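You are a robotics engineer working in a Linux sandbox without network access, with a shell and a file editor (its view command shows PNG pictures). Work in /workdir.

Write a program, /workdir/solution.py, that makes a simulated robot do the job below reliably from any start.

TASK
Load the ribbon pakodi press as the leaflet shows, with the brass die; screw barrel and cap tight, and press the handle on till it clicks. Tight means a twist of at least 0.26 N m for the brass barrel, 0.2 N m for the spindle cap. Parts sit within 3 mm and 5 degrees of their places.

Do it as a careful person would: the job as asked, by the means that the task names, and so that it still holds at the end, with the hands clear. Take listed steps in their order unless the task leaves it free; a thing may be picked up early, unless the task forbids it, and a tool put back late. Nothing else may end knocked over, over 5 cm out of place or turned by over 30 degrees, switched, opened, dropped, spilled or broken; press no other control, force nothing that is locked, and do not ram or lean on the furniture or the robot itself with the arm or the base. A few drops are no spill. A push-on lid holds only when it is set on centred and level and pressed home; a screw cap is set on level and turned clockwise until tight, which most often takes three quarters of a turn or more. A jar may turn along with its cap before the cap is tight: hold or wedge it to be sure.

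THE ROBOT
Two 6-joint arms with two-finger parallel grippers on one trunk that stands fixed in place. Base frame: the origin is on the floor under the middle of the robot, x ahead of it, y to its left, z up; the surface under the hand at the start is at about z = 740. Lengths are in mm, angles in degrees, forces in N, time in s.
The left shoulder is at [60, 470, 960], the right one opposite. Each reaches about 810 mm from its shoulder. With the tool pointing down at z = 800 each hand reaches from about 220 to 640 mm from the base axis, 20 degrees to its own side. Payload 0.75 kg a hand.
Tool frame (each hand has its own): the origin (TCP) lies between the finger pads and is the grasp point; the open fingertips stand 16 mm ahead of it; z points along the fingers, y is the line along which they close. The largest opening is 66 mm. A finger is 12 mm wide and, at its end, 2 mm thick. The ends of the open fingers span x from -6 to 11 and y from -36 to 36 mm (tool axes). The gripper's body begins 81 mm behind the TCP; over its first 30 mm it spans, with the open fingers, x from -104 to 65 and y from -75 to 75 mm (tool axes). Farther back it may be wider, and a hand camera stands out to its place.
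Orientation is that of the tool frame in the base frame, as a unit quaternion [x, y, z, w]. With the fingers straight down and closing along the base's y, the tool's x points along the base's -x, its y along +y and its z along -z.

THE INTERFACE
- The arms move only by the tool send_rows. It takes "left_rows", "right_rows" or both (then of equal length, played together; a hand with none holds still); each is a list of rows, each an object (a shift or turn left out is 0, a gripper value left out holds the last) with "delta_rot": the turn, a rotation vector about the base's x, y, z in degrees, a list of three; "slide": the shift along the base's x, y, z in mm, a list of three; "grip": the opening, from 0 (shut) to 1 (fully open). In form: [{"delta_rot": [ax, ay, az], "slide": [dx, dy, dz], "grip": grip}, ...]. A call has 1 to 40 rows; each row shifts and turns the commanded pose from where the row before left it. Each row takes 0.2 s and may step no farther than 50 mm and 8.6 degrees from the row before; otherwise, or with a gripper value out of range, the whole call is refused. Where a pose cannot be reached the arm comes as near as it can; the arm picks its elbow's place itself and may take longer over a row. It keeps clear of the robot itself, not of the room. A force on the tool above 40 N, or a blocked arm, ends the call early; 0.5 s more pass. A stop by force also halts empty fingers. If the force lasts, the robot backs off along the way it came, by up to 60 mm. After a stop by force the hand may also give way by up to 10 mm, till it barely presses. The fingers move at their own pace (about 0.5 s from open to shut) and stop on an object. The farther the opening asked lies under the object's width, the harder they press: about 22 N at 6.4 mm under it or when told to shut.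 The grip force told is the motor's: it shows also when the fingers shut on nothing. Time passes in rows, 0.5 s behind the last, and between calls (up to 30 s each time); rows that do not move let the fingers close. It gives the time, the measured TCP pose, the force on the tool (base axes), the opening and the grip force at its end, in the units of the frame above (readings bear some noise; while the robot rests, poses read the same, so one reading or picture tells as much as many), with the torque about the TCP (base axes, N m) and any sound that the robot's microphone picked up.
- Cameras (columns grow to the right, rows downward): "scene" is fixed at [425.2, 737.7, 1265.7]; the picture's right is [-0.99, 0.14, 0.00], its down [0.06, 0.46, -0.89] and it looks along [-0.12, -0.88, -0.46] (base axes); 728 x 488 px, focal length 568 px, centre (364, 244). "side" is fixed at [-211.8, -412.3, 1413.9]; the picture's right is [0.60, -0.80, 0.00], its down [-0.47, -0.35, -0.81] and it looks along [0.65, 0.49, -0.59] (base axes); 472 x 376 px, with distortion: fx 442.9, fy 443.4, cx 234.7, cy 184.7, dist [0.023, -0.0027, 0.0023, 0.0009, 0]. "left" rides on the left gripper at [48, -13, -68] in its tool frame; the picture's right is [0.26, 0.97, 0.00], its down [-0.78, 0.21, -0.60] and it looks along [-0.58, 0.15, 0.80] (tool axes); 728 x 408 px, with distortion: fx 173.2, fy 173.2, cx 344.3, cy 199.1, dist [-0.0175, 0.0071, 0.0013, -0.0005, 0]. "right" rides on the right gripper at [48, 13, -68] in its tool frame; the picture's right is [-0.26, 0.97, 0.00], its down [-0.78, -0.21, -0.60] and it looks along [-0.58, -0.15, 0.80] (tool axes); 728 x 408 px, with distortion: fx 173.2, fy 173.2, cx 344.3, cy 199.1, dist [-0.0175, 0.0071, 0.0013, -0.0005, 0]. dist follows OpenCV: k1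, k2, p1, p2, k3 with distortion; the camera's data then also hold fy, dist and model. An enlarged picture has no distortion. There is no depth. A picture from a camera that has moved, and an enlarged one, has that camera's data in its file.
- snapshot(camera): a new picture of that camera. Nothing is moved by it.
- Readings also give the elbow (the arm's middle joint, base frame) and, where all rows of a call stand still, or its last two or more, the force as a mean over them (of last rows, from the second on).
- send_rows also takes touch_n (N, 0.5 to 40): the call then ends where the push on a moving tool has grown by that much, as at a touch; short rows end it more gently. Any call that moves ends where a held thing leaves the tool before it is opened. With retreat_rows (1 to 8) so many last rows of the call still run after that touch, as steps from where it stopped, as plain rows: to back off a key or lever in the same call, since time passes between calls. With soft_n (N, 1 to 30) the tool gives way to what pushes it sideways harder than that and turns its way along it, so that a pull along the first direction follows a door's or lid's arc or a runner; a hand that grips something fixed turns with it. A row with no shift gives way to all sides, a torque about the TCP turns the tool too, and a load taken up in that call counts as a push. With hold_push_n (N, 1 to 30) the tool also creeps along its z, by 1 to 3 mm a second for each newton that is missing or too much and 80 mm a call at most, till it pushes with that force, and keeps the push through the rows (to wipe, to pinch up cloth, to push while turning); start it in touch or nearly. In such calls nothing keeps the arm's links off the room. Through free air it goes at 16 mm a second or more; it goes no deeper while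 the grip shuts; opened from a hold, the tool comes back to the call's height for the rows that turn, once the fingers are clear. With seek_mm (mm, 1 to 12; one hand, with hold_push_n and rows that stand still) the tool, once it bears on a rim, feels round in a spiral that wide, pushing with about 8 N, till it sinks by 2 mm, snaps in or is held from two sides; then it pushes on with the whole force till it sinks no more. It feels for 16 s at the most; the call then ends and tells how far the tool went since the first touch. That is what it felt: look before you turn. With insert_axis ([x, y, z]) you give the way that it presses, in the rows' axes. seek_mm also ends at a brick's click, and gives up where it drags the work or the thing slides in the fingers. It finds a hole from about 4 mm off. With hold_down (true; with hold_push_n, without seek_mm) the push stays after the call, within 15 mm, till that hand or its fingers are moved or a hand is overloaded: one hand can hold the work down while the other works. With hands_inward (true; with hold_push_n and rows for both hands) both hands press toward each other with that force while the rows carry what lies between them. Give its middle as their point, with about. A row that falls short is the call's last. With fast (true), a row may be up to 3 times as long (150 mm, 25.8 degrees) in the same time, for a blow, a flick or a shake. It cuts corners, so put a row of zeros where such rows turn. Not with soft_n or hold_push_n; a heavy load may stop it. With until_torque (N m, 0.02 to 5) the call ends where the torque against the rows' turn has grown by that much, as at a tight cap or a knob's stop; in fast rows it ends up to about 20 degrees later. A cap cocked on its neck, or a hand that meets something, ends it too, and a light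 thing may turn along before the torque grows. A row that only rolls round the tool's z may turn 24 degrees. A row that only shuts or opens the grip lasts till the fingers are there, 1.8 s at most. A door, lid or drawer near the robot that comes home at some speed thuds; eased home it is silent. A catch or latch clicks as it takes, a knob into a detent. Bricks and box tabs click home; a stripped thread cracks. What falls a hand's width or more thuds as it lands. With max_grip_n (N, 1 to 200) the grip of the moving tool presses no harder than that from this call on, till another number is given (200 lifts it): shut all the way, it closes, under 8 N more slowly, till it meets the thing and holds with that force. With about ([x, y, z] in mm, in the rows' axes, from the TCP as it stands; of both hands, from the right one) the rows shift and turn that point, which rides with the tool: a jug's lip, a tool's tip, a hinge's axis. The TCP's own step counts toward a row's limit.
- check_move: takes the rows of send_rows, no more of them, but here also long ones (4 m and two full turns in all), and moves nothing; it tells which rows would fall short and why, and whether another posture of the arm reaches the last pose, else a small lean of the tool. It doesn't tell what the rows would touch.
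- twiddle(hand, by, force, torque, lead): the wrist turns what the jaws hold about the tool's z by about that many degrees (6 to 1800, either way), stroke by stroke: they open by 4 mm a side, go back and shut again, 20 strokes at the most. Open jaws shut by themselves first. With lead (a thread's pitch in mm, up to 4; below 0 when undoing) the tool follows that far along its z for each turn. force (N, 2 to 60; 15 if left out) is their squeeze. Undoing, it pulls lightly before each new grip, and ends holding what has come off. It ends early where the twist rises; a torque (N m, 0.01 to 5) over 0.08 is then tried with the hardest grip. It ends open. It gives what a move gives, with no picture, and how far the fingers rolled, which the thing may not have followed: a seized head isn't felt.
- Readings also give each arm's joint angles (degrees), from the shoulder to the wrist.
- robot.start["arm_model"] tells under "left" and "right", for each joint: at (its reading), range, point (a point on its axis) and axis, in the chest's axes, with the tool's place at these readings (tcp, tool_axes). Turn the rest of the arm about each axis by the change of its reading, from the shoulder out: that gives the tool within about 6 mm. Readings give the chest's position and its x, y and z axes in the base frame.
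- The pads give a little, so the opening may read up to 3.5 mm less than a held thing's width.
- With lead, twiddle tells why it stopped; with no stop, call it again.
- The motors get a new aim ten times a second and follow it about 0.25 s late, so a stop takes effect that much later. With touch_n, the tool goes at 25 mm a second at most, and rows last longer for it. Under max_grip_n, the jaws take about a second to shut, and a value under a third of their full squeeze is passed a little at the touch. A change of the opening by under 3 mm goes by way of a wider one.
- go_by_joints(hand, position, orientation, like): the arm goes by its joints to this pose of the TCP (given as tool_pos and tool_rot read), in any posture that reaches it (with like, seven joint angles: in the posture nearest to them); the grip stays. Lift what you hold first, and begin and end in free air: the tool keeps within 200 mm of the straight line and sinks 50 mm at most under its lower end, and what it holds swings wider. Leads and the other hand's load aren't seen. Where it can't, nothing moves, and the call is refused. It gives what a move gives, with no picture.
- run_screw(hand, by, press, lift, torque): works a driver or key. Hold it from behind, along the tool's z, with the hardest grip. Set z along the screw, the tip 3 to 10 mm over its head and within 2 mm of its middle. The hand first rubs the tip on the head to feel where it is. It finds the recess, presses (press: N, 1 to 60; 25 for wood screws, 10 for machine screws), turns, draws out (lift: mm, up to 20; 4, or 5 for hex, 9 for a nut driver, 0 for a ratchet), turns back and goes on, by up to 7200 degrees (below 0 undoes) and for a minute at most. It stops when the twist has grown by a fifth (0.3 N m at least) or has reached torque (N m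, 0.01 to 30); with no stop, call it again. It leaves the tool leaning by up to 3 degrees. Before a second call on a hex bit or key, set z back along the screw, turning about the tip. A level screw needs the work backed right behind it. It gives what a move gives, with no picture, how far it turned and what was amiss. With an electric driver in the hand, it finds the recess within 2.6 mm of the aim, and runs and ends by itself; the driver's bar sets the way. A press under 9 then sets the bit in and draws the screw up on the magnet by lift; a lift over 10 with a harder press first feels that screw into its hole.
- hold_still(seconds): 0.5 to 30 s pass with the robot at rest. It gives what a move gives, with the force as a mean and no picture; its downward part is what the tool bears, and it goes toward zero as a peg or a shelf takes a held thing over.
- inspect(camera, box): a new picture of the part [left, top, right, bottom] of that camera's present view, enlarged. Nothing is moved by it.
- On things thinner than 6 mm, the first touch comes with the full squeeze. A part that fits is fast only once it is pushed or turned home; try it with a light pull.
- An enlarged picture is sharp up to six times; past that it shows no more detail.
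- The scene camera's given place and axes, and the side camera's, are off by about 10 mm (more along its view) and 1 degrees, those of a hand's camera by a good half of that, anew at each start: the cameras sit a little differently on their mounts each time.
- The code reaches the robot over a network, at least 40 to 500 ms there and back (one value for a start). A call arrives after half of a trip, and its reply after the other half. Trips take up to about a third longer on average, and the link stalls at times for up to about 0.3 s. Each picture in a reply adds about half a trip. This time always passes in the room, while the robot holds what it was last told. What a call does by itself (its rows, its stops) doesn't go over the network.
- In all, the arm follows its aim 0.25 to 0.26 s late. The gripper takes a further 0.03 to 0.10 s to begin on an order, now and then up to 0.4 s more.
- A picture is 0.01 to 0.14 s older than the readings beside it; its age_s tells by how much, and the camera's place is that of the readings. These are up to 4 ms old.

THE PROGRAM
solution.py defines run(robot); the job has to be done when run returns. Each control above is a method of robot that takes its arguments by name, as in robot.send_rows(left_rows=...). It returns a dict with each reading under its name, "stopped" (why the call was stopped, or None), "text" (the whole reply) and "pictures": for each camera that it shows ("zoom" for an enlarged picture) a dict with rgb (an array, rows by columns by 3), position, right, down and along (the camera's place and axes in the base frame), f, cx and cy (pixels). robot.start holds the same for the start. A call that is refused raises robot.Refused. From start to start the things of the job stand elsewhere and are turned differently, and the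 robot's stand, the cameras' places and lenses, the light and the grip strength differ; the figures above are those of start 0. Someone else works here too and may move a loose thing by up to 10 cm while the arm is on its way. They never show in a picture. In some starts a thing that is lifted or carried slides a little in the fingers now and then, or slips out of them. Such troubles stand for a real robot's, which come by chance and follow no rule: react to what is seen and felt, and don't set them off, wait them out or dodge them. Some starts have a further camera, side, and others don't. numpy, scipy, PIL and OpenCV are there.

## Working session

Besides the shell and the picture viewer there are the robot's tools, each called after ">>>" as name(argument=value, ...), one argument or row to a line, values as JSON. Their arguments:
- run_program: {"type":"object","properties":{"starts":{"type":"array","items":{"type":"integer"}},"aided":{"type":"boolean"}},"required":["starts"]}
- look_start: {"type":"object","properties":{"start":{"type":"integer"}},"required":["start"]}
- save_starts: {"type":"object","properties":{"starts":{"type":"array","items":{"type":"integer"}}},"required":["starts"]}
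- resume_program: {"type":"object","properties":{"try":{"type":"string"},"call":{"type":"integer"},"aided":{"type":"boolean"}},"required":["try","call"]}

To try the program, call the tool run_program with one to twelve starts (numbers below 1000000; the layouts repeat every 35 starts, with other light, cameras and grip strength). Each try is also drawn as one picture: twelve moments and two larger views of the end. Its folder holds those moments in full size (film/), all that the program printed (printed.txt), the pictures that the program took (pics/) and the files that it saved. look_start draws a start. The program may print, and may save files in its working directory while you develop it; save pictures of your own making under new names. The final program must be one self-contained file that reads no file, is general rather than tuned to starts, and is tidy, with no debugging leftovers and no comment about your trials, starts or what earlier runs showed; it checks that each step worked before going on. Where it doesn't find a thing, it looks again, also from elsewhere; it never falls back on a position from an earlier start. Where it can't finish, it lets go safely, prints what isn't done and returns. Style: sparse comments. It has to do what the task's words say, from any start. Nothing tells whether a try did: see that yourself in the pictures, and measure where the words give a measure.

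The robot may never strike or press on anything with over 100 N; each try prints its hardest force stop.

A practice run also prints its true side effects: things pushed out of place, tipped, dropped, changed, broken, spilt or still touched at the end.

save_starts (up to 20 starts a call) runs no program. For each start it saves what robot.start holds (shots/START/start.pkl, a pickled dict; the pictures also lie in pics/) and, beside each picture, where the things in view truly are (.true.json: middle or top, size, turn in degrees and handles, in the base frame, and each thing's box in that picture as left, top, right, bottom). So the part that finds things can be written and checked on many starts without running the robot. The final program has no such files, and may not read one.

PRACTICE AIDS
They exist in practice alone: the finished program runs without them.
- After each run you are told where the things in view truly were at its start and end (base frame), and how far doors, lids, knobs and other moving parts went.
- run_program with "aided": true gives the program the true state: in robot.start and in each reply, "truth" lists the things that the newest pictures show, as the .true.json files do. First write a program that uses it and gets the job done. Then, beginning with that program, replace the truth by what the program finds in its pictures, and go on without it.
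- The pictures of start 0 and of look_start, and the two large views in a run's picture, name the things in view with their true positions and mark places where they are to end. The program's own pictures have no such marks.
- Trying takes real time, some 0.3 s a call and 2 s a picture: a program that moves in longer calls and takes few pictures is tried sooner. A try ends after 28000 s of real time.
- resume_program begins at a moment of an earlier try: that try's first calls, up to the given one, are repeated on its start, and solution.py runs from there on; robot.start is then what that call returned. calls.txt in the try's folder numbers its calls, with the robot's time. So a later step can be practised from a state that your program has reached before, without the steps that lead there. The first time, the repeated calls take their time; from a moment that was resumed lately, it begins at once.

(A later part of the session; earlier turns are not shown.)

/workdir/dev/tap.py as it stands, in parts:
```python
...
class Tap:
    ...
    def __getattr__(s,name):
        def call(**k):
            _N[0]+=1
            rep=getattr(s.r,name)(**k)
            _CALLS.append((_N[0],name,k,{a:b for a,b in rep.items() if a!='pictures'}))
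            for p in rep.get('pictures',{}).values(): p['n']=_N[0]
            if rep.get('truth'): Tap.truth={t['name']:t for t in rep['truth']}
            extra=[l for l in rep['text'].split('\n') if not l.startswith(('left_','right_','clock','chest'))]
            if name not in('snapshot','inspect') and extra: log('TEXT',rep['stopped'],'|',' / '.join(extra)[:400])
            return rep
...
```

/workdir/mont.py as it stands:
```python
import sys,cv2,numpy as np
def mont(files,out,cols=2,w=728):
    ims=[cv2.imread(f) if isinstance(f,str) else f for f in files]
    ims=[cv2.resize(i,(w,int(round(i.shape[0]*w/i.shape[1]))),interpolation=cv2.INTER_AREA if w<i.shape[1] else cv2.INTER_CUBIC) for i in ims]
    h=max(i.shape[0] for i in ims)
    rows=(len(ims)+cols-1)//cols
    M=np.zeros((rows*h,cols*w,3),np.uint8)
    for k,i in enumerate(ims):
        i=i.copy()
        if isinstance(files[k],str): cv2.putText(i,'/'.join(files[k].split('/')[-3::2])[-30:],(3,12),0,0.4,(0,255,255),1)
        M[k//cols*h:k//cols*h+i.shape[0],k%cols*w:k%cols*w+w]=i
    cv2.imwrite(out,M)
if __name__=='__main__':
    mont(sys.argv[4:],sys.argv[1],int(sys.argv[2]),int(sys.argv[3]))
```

```bash
cd /workdir && sed -i "s/l.startswith(('left_','right_','clock','chest'))/l.startswith(('left_','right_','clock','chest','left joints allow','right joints allow'))/" dev/tap.py && cd runs/009_start13 && grep -v "TEXT None | [a-z]* joints allow[^/]*$" log.txt | awk '$1>=104 && $1<=215' | sed 's/ lag .* F / F /' | cut -c1-170
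```

```text
104 l t139 n2 p 415.0 53.2 940.3 az 5.2 err 1.5 0.8 -0.5 / -0.0 0.4 0.2 F 1 -1 -1 M 0.07 0.11 0.12 w 54.3 32.0 
105 fit barrel 0.48 at 415.8 52.7 864.2 d 0.1 0.1 -0.1 tilt -0.6 0.1 yaw -4.6
106 fit Lathed 0.57 at 412.9 51.8 741.6 d -1.1 -0.6 1.0 tilt 0.1 0.2 yaw -60.1
107 fit barrel 0.46 at 415.8 52.6 864.3 d -0.0 -0.0 0.0 tilt -0.6 0.1 yaw -4.6
108 fit Lathed 0.56 at 412.8 51.7 741.7 d -0.4 0.0 0.1 tilt 0.1 0.2 yaw -60.1
109 l t141 n3 p 413.1 52.1 923.9 az 5.0 err 0.7 0.9 0.0 / 0.1 -0.2 -0.3 F 0 0 -0 M 0.00 0.10 0.09 w 54.3 31.8 
110 l t142 n2 p 412.2 51.9 922.4 az 5.1 err -0.2 0.7 -1.4 / 0.1 -0.0 -0.1 F -4 7 -3 M -0.06 -0.09 -0.12 w 54.3 31.6 
111 l t143 n2 p 412.5 51.3 923.7 az 5.3 err 0.2 0.1 -0.1 / -0.0 -0.0 0.1 F -3 8 -3 M -0.09 -0.09 -0.14 w 54.3 32.2 
112 fit barrel 0.43 at 413.5 51.5 847.7 d 0.0 -0.0 -0.0 tilt -0.0 -0.0 yaw -4.5
113 fit Lathed 0.64 at 413.4 52.0 740.8 d 0.1 0.5 -0.9 tilt 0.0 0.1 yaw -60.2
114 l t144 n2 p 412.2 51.2 923.3 az 5.4 err -0.4 -0.5 0.4 / -0.1 0.2 0.1 F -3 4 -2 M -0.04 -0.11 -0.08 w 54.3 32.5 
115 l t145 n2 p 412.2 51.6 923.3 az 5.4 err -0.4 -0.1 0.3 / 0.0 0.1 0.1 F 0 -1 -3 M -0.03 0.05 0.01 w 54.3 32.0 
116 l t146 n2 p 413.1 51.9 922.6 az 5.1 err 0.4 0.1 -0.3 / 0.2 -0.4 -0.2 F 3 -5 -2 M 0.09 0.08 0.12 w 54.3 31.8 
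117 l t147 n2 p 412.0 51.2 923.1 az 5.2 err -0.6 -0.5 0.2 / -0.0 0.1 -0.1 F -1 4 -6 M -0.12 -0.06 -0.14 w 54.3 32.1 
118 fit barrel 0.46 at 412.8 51.5 847.0 d 0.0 -0.0 -0.0 tilt -0.0 0.1 yaw -4.6
119 fit Lathed 0.65 at 413.4 52.3 740.9 d -0.2 0.3 0.0 tilt 0.1 0.1 yaw -60.2
120 l t148 n2 p 413.0 51.6 923.4 az 5.3 err 0.4 -0.3 0.5 / -0.1 0.1 0.1 F 1 -3 -4 M -0.05 -0.02 -0.02 w 54.3 32.1 
121 l t150 n2 p 413.0 51.6 923.4 az 5.4 err 0.4 -0.3 0.5 / 0.0 0.1 0.3 F 2 -4 -3 M 0.03 0.04 0.02 w 54.3 32.2 
122 l t150 n2 p 412.6 51.5 922.7 az 5.1 err 0.0 -0.4 -0.2 / -0.1 0.2 -0.0 F 3 -6 -3 M 0.07 0.03 0.12 w 54.3 31.9 
123 l t152 n2 p 412.8 53.2 920.2 az 4.9 err 0.1 1.2 -2.8 / 0.2 -0.2 -0.3 F 3 -8 -4 M 0.06 0.13 0.11 w 54.3 32.1 
124 fit barrel 0.46 at 413.9 53.8 844.1 d -0.0 0.0 0.0 tilt 0.2 -0.2 yaw -4.9
125 fit Lathed 0.64 at 413.4 52.0 740.8 d -0.1 -0.3 -0.1 tilt -0.0 0.1 yaw -60.3
126 l t153 n2 p 413.0 51.9 923.3 az 5.1 err 0.3 0.2 0.4 / 0.1 -0.2 0.2 F 2 -4 -4 M 0.12 -0.03 0.07 w 54.3 32.1 
127 l t154 n2 p 412.0 51.5 921.8 az 4.9 err -0.7 -0.2 -1.0 / -0.0 0.2 0.0 F 2 -4 -5 M -0.14 0.01 -0.10 w 54.3 31.8 
128 l t155 n2 p 412.2 52.9 922.0 az 5.0 err -0.4 1.2 -0.9 / 0.4 0.2 0.1 F -0 1 -5 M -0.07 -0.05 -0.11 w 54.3 31.8 
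129 l t156 n2 p 413.4 51.2 922.9 az 4.7 err 0.7 -0.5 0.1 / -0.0 -0.2 -0.2 F 3 -6 -4 M 0.08 0.13 0.13 w 54.3 32.3 
130 fit barrel 0.46 at 414.4 51.4 846.9 d -0.0 0.0 0.0 tilt 0.0 -0.2 yaw -5.2
131 fit Lathed 0.63 at 413.3 52.0 740.8 d -0.3 -0.0 0.0 tilt 0.0 0.2 yaw -60.2
132 l t157 n2 p 413.3 51.3 923.1 az 4.8 err 0.6 -0.4 0.3 / -0.0 -0.2 0.1 F 3 -6 -5 M 0.10 0.03 0.03 w 54.3 31.9 
133 l t158 n2 p 412.2 51.1 921.3 az 4.5 err -0.5 -0.6 -1.5 / -0.0 0.2 -0.1 F 4 -9 -5 M 0.00 0.07 0.02 w 54.3 31.8 
134 l t159 n2 p 412.3 51.5 922.0 az 4.6 err -0.4 -0.2 -0.8 / 0.1 0.1 -0.1 F 3 -6 -5 M 0.07 0.08 0.11 w 54.3 31.7 
135 l t160 n2 p 412.5 51.5 922.3 az 4.6 err -0.2 -0.2 -0.5 / -0.1 0.1 -0.0 F 2 -6 -6 M 0.01 0.03 0.05 w 54.3 32.4 
136 l t161 n3 p 412.8 51.6 922.1 az 4.8 err 0.1 -0.1 3.3 / -0.4 -0.1 0.1 F 2 -3 -1 M 0.09 0.09 0.13 w 54.3 32.3 
137 l t162 n3 p 413.0 51.5 920.7 az 4.7 err 0.3 -0.2 5.9 / -0.5 -0.2 0.1 F 1 -2 -1 M 0.10 0.13 0.13 w 54.3 31.3 
138 l t164 n3 p 413.1 51.4 919.5 az 4.6 err 0.4 -0.4 8.7 / -0.7 -0.3 -0.0 F 0 -0 0 M 0.07 0.11 0.10 w 54.3 32.0 
139 l t165 n3 p 413.4 52.0 914.8 az 5.1 err 0.6 0.2 8.0 / -0.8 -0.4 0.4 F -2 0 2 M 0.00 0.17 0.16 w 54.3 32.3 
140 l t166 n3 p 413.5 51.9 914.8 az 5.0 err 0.8 0.1 12.0 / -0.8 -0.9 0.3 F -2 0 7 M 0.06 0.11 0.15 w 54.3 31.9 
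141 l t167 n3 p 413.8 51.8 914.7 az 4.9 err 1.1 0.0 15.9 / -0.7 -1.2 0.2 F -6 4 12 M 0.16 0.10 0.20 w 54.3 32.2 
142 l t168 n3 p 414.6 51.8 914.6 az 4.5 err 1.9 -0.0 19.8 / -0.6 -1.5 -0.1 F -6 6 14 M 0.32 0.06 0.17 w 54.3 31.3 
143 l t170 n3 p 414.6 51.6 913.2 az 4.3 err 1.9 -0.1 22.4 / -0.8 -1.7 -0.3 F -7 6 14 M 0.25 0.01 0.17 w 54.3 31.8 
144 fit barrel 0.45 at 414.1 51.6 838.8 d -3.6 0.9 1.5 tilt -0.3 1.2 yaw -5.2
145 fit stand 0.39 at 414.1 51.6 740.7 d 0.6 -0.3 -0.0 tilt -0.0 0.1 yaw -60.3
145 range 50.0 -40.0
146 l t172 n8 p 414.0 52.4 913.7 az 5.1 err 1.0 0.5 4.6 / -0.6 -0.4 0.1 F 1 -2 -6 M -0.08 -0.01 -0.05 w 54.3 31.6 
147 l t173 n2 p 414.2 52.3 914.2 az 5.1 err 1.2 0.4 5.1 / -0.6 -0.4 0.1 F 1 -2 -4 M -0.12 0.06 -0.07 w 66.0 0.0 {'max_grip_n': 200}
148 l t174 n2 p 414.4 51.9 923.5 az 5.0 err 0.2 -0.4 4.4 / -0.3 -0.4 -0.1 F 0 -0 -4 M -0.08 -0.04 -0.08 w 66.0 0.0 
149 l t178 n15 p 414.0 52.1 922.5 az 50.0 err 0.8 0.6 4.5 / -0.1 -0.2 0.0 F -1 1 1 M 0.05 -0.05 0.00 w 66.0 0.0 
150 fit barrel 0.46 at 414.7 51.8 838.7 d 1.1 -0.1 -0.1 tilt 0.0 -0.3 yaw -0.0
151 fit stand 0.68 at 414.7 51.4 741.0 d 1.2 -0.5 0.2 tilt 0.0 -0.1 yaw -60.3
151 REL 0 [-0.36  0.33 97.72] stand yaw -60.309432383436864 {'name': 'brass barrel', 'centre': [416.0, 50.0, 883.0], 'size': [56.0, 56.0, 90.0], 'yaw': -6.0, 'tilt': 0, '
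152 l t179 n2 p 413.9 53.3 912.3 az 50.1 err -0.1 2.0 -2.7 / 0.4 -0.1 0.1 F 0 0 1 M 0.05 -0.04 0.03 w 66.0 0.1 
153 l t180 n2 p 414.1 50.3 917.3 az 50.1 err 0.1 -1.1 2.4 / -0.2 0.0 0.1 F -4 8 -1 M -0.02 -0.07 -0.06 w 66.0 0.0 
154 l t181 n2 p 413.7 52.1 909.1 az 49.6 err -0.3 0.7 -5.9 / 0.7 0.6 -0.4 F 8 -14 -1 M 0.12 -0.01 0.08 w 66.0 0.1 
155 l t182 n2 p 414.1 51.4 913.9 az 50.0 err 0.1 -0.0 -1.1 / -0.0 -0.0 0.0 F 0 -0 -3 M -0.17 -0.06 -0.04 w 66.0 0.0 
156 l t183 n2 p 414.0 51.0 914.3 az 50.0 err -0.1 -0.4 0.4 / -0.1 -0.1 -0.1 F 3 -6 0 M -0.05 -0.10 -0.08 w 54.3 31.9 {'max_grip_n': 200}
157 l t184 n2 p 414.0 51.0 914.3 az 40.4 err 0.1 -0.4 7.4 / -0.2 -0.1 0.4 F 4 -9 3 M 0.19 0.22 0.12 w 54.3 31.8 
158 l t185 n2 p 413.7 51.2 913.9 az 30.3 err -0.2 -0.3 7.0 / -0.2 -0.2 0.3 F 4 -9 2 M 0.34 0.26 0.12 w 54.3 32.1 
159 l t186 n2 p 413.6 51.6 913.9 az 20.4 err -0.2 -0.0 7.0 / -0.2 -0.3 0.4 F 2 -7 2 M 0.28 0.20 0.13 w 54.3 32.2 
160 l t187 n2 p 413.7 51.7 913.8 az 10.6 err -0.2 0.0 6.8 / -0.3 -0.2 0.6 F -0 -4 2 M 0.29 0.14 0.15 w 54.3 31.7 
161 l t188 n2 p 413.7 51.9 913.6 az 0.9 err -0.1 0.1 6.6 / -0.3 -0.2 0.9 F -1 -3 1 M 0.26 0.12 0.17 w 54.3 32.2 
162 l t190 n2 p 414.1 52.0 913.6 az -9.5 err 0.3 0.1 6.6 / -0.4 -0.3 0.5 F -2 -0 1 M 0.21 -0.10 0.12 w 54.3 31.6 
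163 l t190 n2 p 417.0 54.1 913.2 az -19.3 err 3.1 2.1 6.2 / -0.5 -0.4 0.7 F -1 -1 1 M 0.35 -0.04 0.05 w 54.3 31.7 
164 l t192 n2 p 418.9 54.9 913.3 az -29.2 err 5.0 2.8 6.3 / -0.6 -0.2 0.8 F 1 -0 -0 M 0.23 -0.11 0.11 w 54.3 32.0 
165 l t193 n2 p 418.9 54.9 913.4 az -39.0 err 4.9 2.8 6.4 / -0.6 -0.3 1.0 F 1 -1 0 M 0.22 0.03 0.07 w 54.3 32.4 
166 l t194 n2 p 418.3 56.1 913.9 az -38.0 err 4.4 4.0 -1.0 / -0.2 0.5 1.0 F 4 -1 -11 M -0.17 -0.01 -0.03 w 54.3 32.8 
167 l t195 n2 p 416.2 51.0 921.8 az -38.6 err 2.3 -1.1 6.8 / -1.0 0.1 0.4 F 0 -1 -4 M -0.12 -0.07 -0.08 w 66.0 0.0 {'max_grip_n': 200}
168 l t198 n15 p 413.8 49.9 924.9 az 49.9 err -0.2 -1.5 6.9 / -0.7 -0.4 -0.1 F -6 11 -1 M -0.06 -0.13 -0.11 w 66.0 0.0 
169 fit barrel 0.45 at 419.7 54.3 838.2 d 5.4 2.5 -0.5 tilt 0.1 -0.2 yaw -0.1
170 fit stand 0.65 at 418.2 54.4 741.3 d 4.6 2.5 0.5 tilt 0.4 0.6 yaw -62.5
170 REL 90 [-0.22  0.73 96.91] stand yaw -62.46468013102649 {'name': 'brass barrel', 'centre': [422.0, 53.0, 883.0], 'size': [56.0, 56.0, 90.0], 'yaw': -93.0, 'tilt': 0, 
171 l t200 n2 p 418.2 54.9 913.4 az 50.4 err -1.0 1.1 -1.1 / 0.2 0.0 0.4 F 3 -4 2 M 0.14 -0.02 0.07 w 66.0 0.0 
172 l t201 n2 p 419.3 53.3 914.5 az 49.8 err 0.1 -0.5 0.1 / -0.1 0.0 -0.2 F -6 10 -1 M -0.10 -0.04 -0.09 w 66.0 0.1 
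173 l t202 n2 p 419.0 53.4 914.7 az 50.2 err -0.3 0.1 0.2 / -0.0 0.1 0.4 F -6 12 -0 M -0.24 -0.23 -0.15 w 54.5 31.6 {'max_grip_n': 200}
174 l t203 n2 p 419.0 53.8 914.5 az 40.3 err -0.1 -0.1 8.1 / -0.1 -0.3 0.3 F 2 -6 7 M 0.20 0.16 0.12 w 54.5 31.8 
175 l t204 n2 p 418.8 53.7 914.2 az 30.7 err -0.3 -0.2 7.7 / -0.3 -0.2 0.7 F -0 -4 7 M 0.26 0.17 0.19 w 54.5 31.9 
176 l t205 n2 p 418.7 54.1 914.0 az 20.5 err -0.3 0.1 7.5 / -0.3 -0.4 0.5 F -3 -1 8 M 0.25 0.19 0.16 w 54.5 31.4 
177 l t206 n2 p 419.5 54.2 914.2 az 10.7 err 0.6 0.1 7.7 / -0.3 -0.6 0.7 F -4 0 7 M 0.26 0.07 0.11 w 54.3 31.5 
178 l t207 n2 p 420.7 54.6 914.4 az 0.6 err 1.8 0.3 7.9 / -0.5 -0.6 0.6 F -4 0 5 M 0.22 0.04 0.18 w 54.3 31.5 
179 l t208 n2 p 422.2 54.4 914.9 az -9.3 err 3.2 0.1 8.4 / -0.7 -0.6 0.7 F -2 -1 5 M 0.21 -0.11 0.10 w 54.3 31.4 
180 l t209 n2 p 422.5 54.5 914.6 az -19.0 err 3.5 0.1 8.1 / -0.8 -0.4 1.0 F -2 1 4 M 0.11 -0.03 0.12 w 54.3 31.0 
181 l t210 n2 p 423.8 55.7 914.0 az -29.1 err 4.7 1.2 7.6 / -0.9 -0.6 0.9 F -1 -0 3 M 0.23 -0.01 0.10 w 54.3 31.9 
182 l t211 n2 p 427.0 58.0 913.3 az -39.5 err 7.9 3.5 6.9 / -0.4 -0.4 0.5 F 1 2 3 M 0.32 -0.10 0.05 w 54.3 31.6 
183 l t212 n2 p 426.0 58.4 913.2 az -39.7 err 6.9 3.9 -1.2 / -0.2 -0.2 -0.1 F 4 -0 -7 M -0.07 -0.23 -0.09 w 54.3 30.8 
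184 l t213 n2 p 422.0 54.2 915.2 az -39.6 err 3.0 -0.3 0.7 / -0.5 0.5 -0.0 F 1 0 -4 M -0.07 -0.07 -0.06 w 66.0 0.1 {'max_grip_n': 200}
185 l t217 n15 p 419.7 54.3 918.1 az 49.9 err 0.5 0.5 0.7 / -0.1 -0.3 -0.1 F -6 11 -0 M -0.07 -0.09 -0.09 w 66.0 0.1 
186 fit barrel 0.45 at 426.6 57.7 837.8 d 7.1 3.4 -0.4 tilt 0.2 -0.3 yaw -0.2
187 fit stand 0.11 at 414.9 52.7 741.6 d 1.3 0.7 0.8 tilt 0.3 0.6 yaw -61.0
187 REL 180 [ 0.37 12.08 96.26] stand yaw -60.976907640132985 {'name': 'brass barrel', 'centre': [429.0, 56.0, 882.0], 'size': [56.0, 56.0, 90.0], 'yaw': 176.0, 'tilt': 0
188 l t218 n2 p 426.6 56.9 914.1 az 50.4 err 0.7 -0.1 0.0 / -0.3 -0.0 0.4 F -6 12 -1 M -0.06 -0.09 -0.05 w 66.0 0.1 
189 l t219 n2 p 425.4 57.1 914.5 az 50.1 err -0.5 0.1 0.5 / 0.2 0.4 0.1 F -0 2 -2 M -0.13 0.00 -0.07 w 66.0 0.0 
190 l t220 n2 p 425.6 57.1 914.8 az 49.9 err 0.2 -0.0 0.3 / 0.1 -0.1 -0.1 F 6 -8 -0 M 0.17 0.26 0.08 w 54.3 31.6 {'max_grip_n': 200}
191 l t221 n2 p 425.6 56.9 914.0 az 40.0 err -0.2 -0.1 8.0 / -0.1 -0.4 0.0 F 2 -6 8 M 0.23 0.12 0.14 w 54.3 31.9 
192 l t222 n2 p 425.3 56.9 913.9 az 30.7 err -0.4 -0.2 7.9 / -0.1 -0.6 0.7 F 0 -4 7 M 0.12 0.17 0.17 w 54.3 32.4 
193 l t223 n2 p 425.4 57.5 913.8 az 20.1 err -0.3 0.3 7.7 / -0.2 -0.7 0.1 F -1 -2 8 M 0.30 0.16 0.18 w 54.3 32.0 
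194 l t224 n2 p 425.5 57.7 913.7 az 10.7 err -0.2 0.4 7.7 / -0.3 -0.6 0.7 F -2 0 8 M 0.18 0.06 0.19 w 54.3 32.3 
195 l t225 n2 p 425.6 58.1 913.3 az 0.9 err -0.1 0.7 7.3 / -0.4 -0.3 0.9 F -2 -0 6 M 0.15 0.00 0.17 w 54.3 31.4 
196 l t226 n2 p 426.9 58.0 913.8 az -9.4 err 1.1 0.5 7.8 / -0.6 -0.6 0.6 F -2 -1 6 M 0.18 0.00 0.12 w 54.3 32.4 
197 l t227 n2 p 427.6 58.2 913.8 az -19.4 err 1.8 0.6 7.8 / -0.7 -0.3 0.6 F -2 0 4 M 0.17 -0.01 0.10 w 54.3 32.1 
198 l t228 n2 p 428.1 57.9 913.8 az -29.5 err 2.3 0.2 7.7 / -0.8 -0.6 0.5 F -2 1 5 M 0.13 0.05 0.09 w 54.3 32.5 
199 l t229 n2 p 428.0 58.1 913.2 az -40.2 err 2.2 0.4 7.2 / -0.7 -0.5 -0.2 F -0 1 4 M 0.26 -0.12 0.05 w 54.3 32.0 
200 l t230 n2 p 425.9 58.7 912.7 az -41.1 err 0.0 0.9 -1.4 / -0.3 -0.1 -0.9 F 2 -1 -6 M 0.01 -0.23 -0.06 w 54.3 32.4 
201 l t231 n2 p 425.5 58.5 913.1 az -40.6 err -0.3 0.7 -1.0 / -0.6 0.5 -0.4 F 1 -0 -3 M -0.11 -0.13 -0.03 w 66.0 0.0 {'max_grip_n': 200}
202 l t235 n15 p 425.3 56.9 916.5 az 49.6 err -0.6 -0.1 -0.5 / 0.1 0.0 -0.4 F -5 11 -1 M -0.06 -0.11 -0.08 w 66.0 0.1 
203 fit barrel 0.46 at 426.8 57.6 836.7 d 0.5 0.2 -1.1 tilt -0.5 0.3 yaw -0.0
204 fit stand 0.11 at 414.3 52.9 741.1 d 0.7 1.0 0.4 tilt 0.1 -0.0 yaw -60.5
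204 REL 270 [ 1.95 13.25 95.49] stand yaw -60.49130807138596 {'name': 'brass barrel', 'centre': [429.0, 56.0, 882.0], 'size': [56.0, 56.0, 90.0], 'yaw': 84.0, 'tilt': 0, 
205 l t236 n2 p 426.5 58.0 911.9 az 50.0 err -0.3 0.1 -1.0 / 0.0 -0.1 0.0 F 2 -4 2 M 0.15 0.05 0.07 w 66.0 0.1 
206 l t237 n2 p 426.9 57.8 911.5 az 49.8 err 0.4 -0.2 -0.4 / 0.1 -0.1 -0.2 F 1 -1 3 M 0.06 -0.14 -0.04 w 54.3 32.5 {'max_grip_n': 200}
207 l t238 n2 p 427.0 57.7 911.4 az 40.6 err 0.3 -0.2 6.5 / -0.1 -0.1 0.6 F 2 -6 6 M 0.18 0.14 0.14 w 54.3 32.0 
208 l t239 n2 p 427.0 57.6 911.4 az 30.6 err 0.4 -0.4 6.5 / -0.0 -0.2 0.6 F -2 -3 6 M 0.18 0.10 0.15 w 54.3 31.6 
209 l t240 n2 p 427.1 57.6 911.3 az 21.0 err 0.5 -0.5 6.4 / 0.2 -0.4 1.0 F -1 -2 5 M 0.18 0.15 0.13 w 54.3 31.6 
210 l t241 n2 p 428.0 57.6 911.4 az 11.0 err 1.4 -0.6 6.5 / 0.1 -0.3 1.0 F -2 -2 4 M 0.24 0.12 0.14 w 54.3 31.5 
211 l t242 n2 p 429.3 57.5 911.6 az 0.8 err 2.7 -0.8 6.7 / 0.0 -0.5 0.8 F -2 -2 4 M 0.21 0.11 0.15 w 54.3 31.9 
212 l t243 n2 p 430.8 57.1 911.8 az -9.0 err 4.2 -1.2 6.9 / -0.2 -0.6 1.0 F -2 -1 3 M 0.15 0.01 0.15 w 54.3 32.2 
213 l t244 n2 p 432.7 56.8 912.6 az -18.7 err 6.1 -1.6 7.6 / -0.7 -0.7 1.3 F -2 -2 2 M 0.13 -0.03 0.11 w 54.3 31.8 
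214 l t245 n2 p 435.0 59.6 911.2 az -28.8 err 8.4 1.1 6.3 / -0.5 -0.5 1.2 F -1 0 2 M 0.26 0.00 0.09 w 54.3 32.3 
215 l t246 n2 p 437.5 61.5 910.6 az -38.9 err 10.8 2.9 5.7 / -0.3 -0.4 1.1 F -0 2 3 M 0.23 0.04 0.08 w 54.3 31.8 
```

```bash
cd /workdir/runs/009_start13 && python3 ../../mont.py /tmp/a.png 3 600 ov/057.jpg ov/061.jpg ov/082.jpg ov/085.jpg $(ls ov/*.jpg | awk -F'[/.]' '$2>96 && $2<150' | sed -n '1p;3p;12p;14p;16p')
```

```text
(no output)
```

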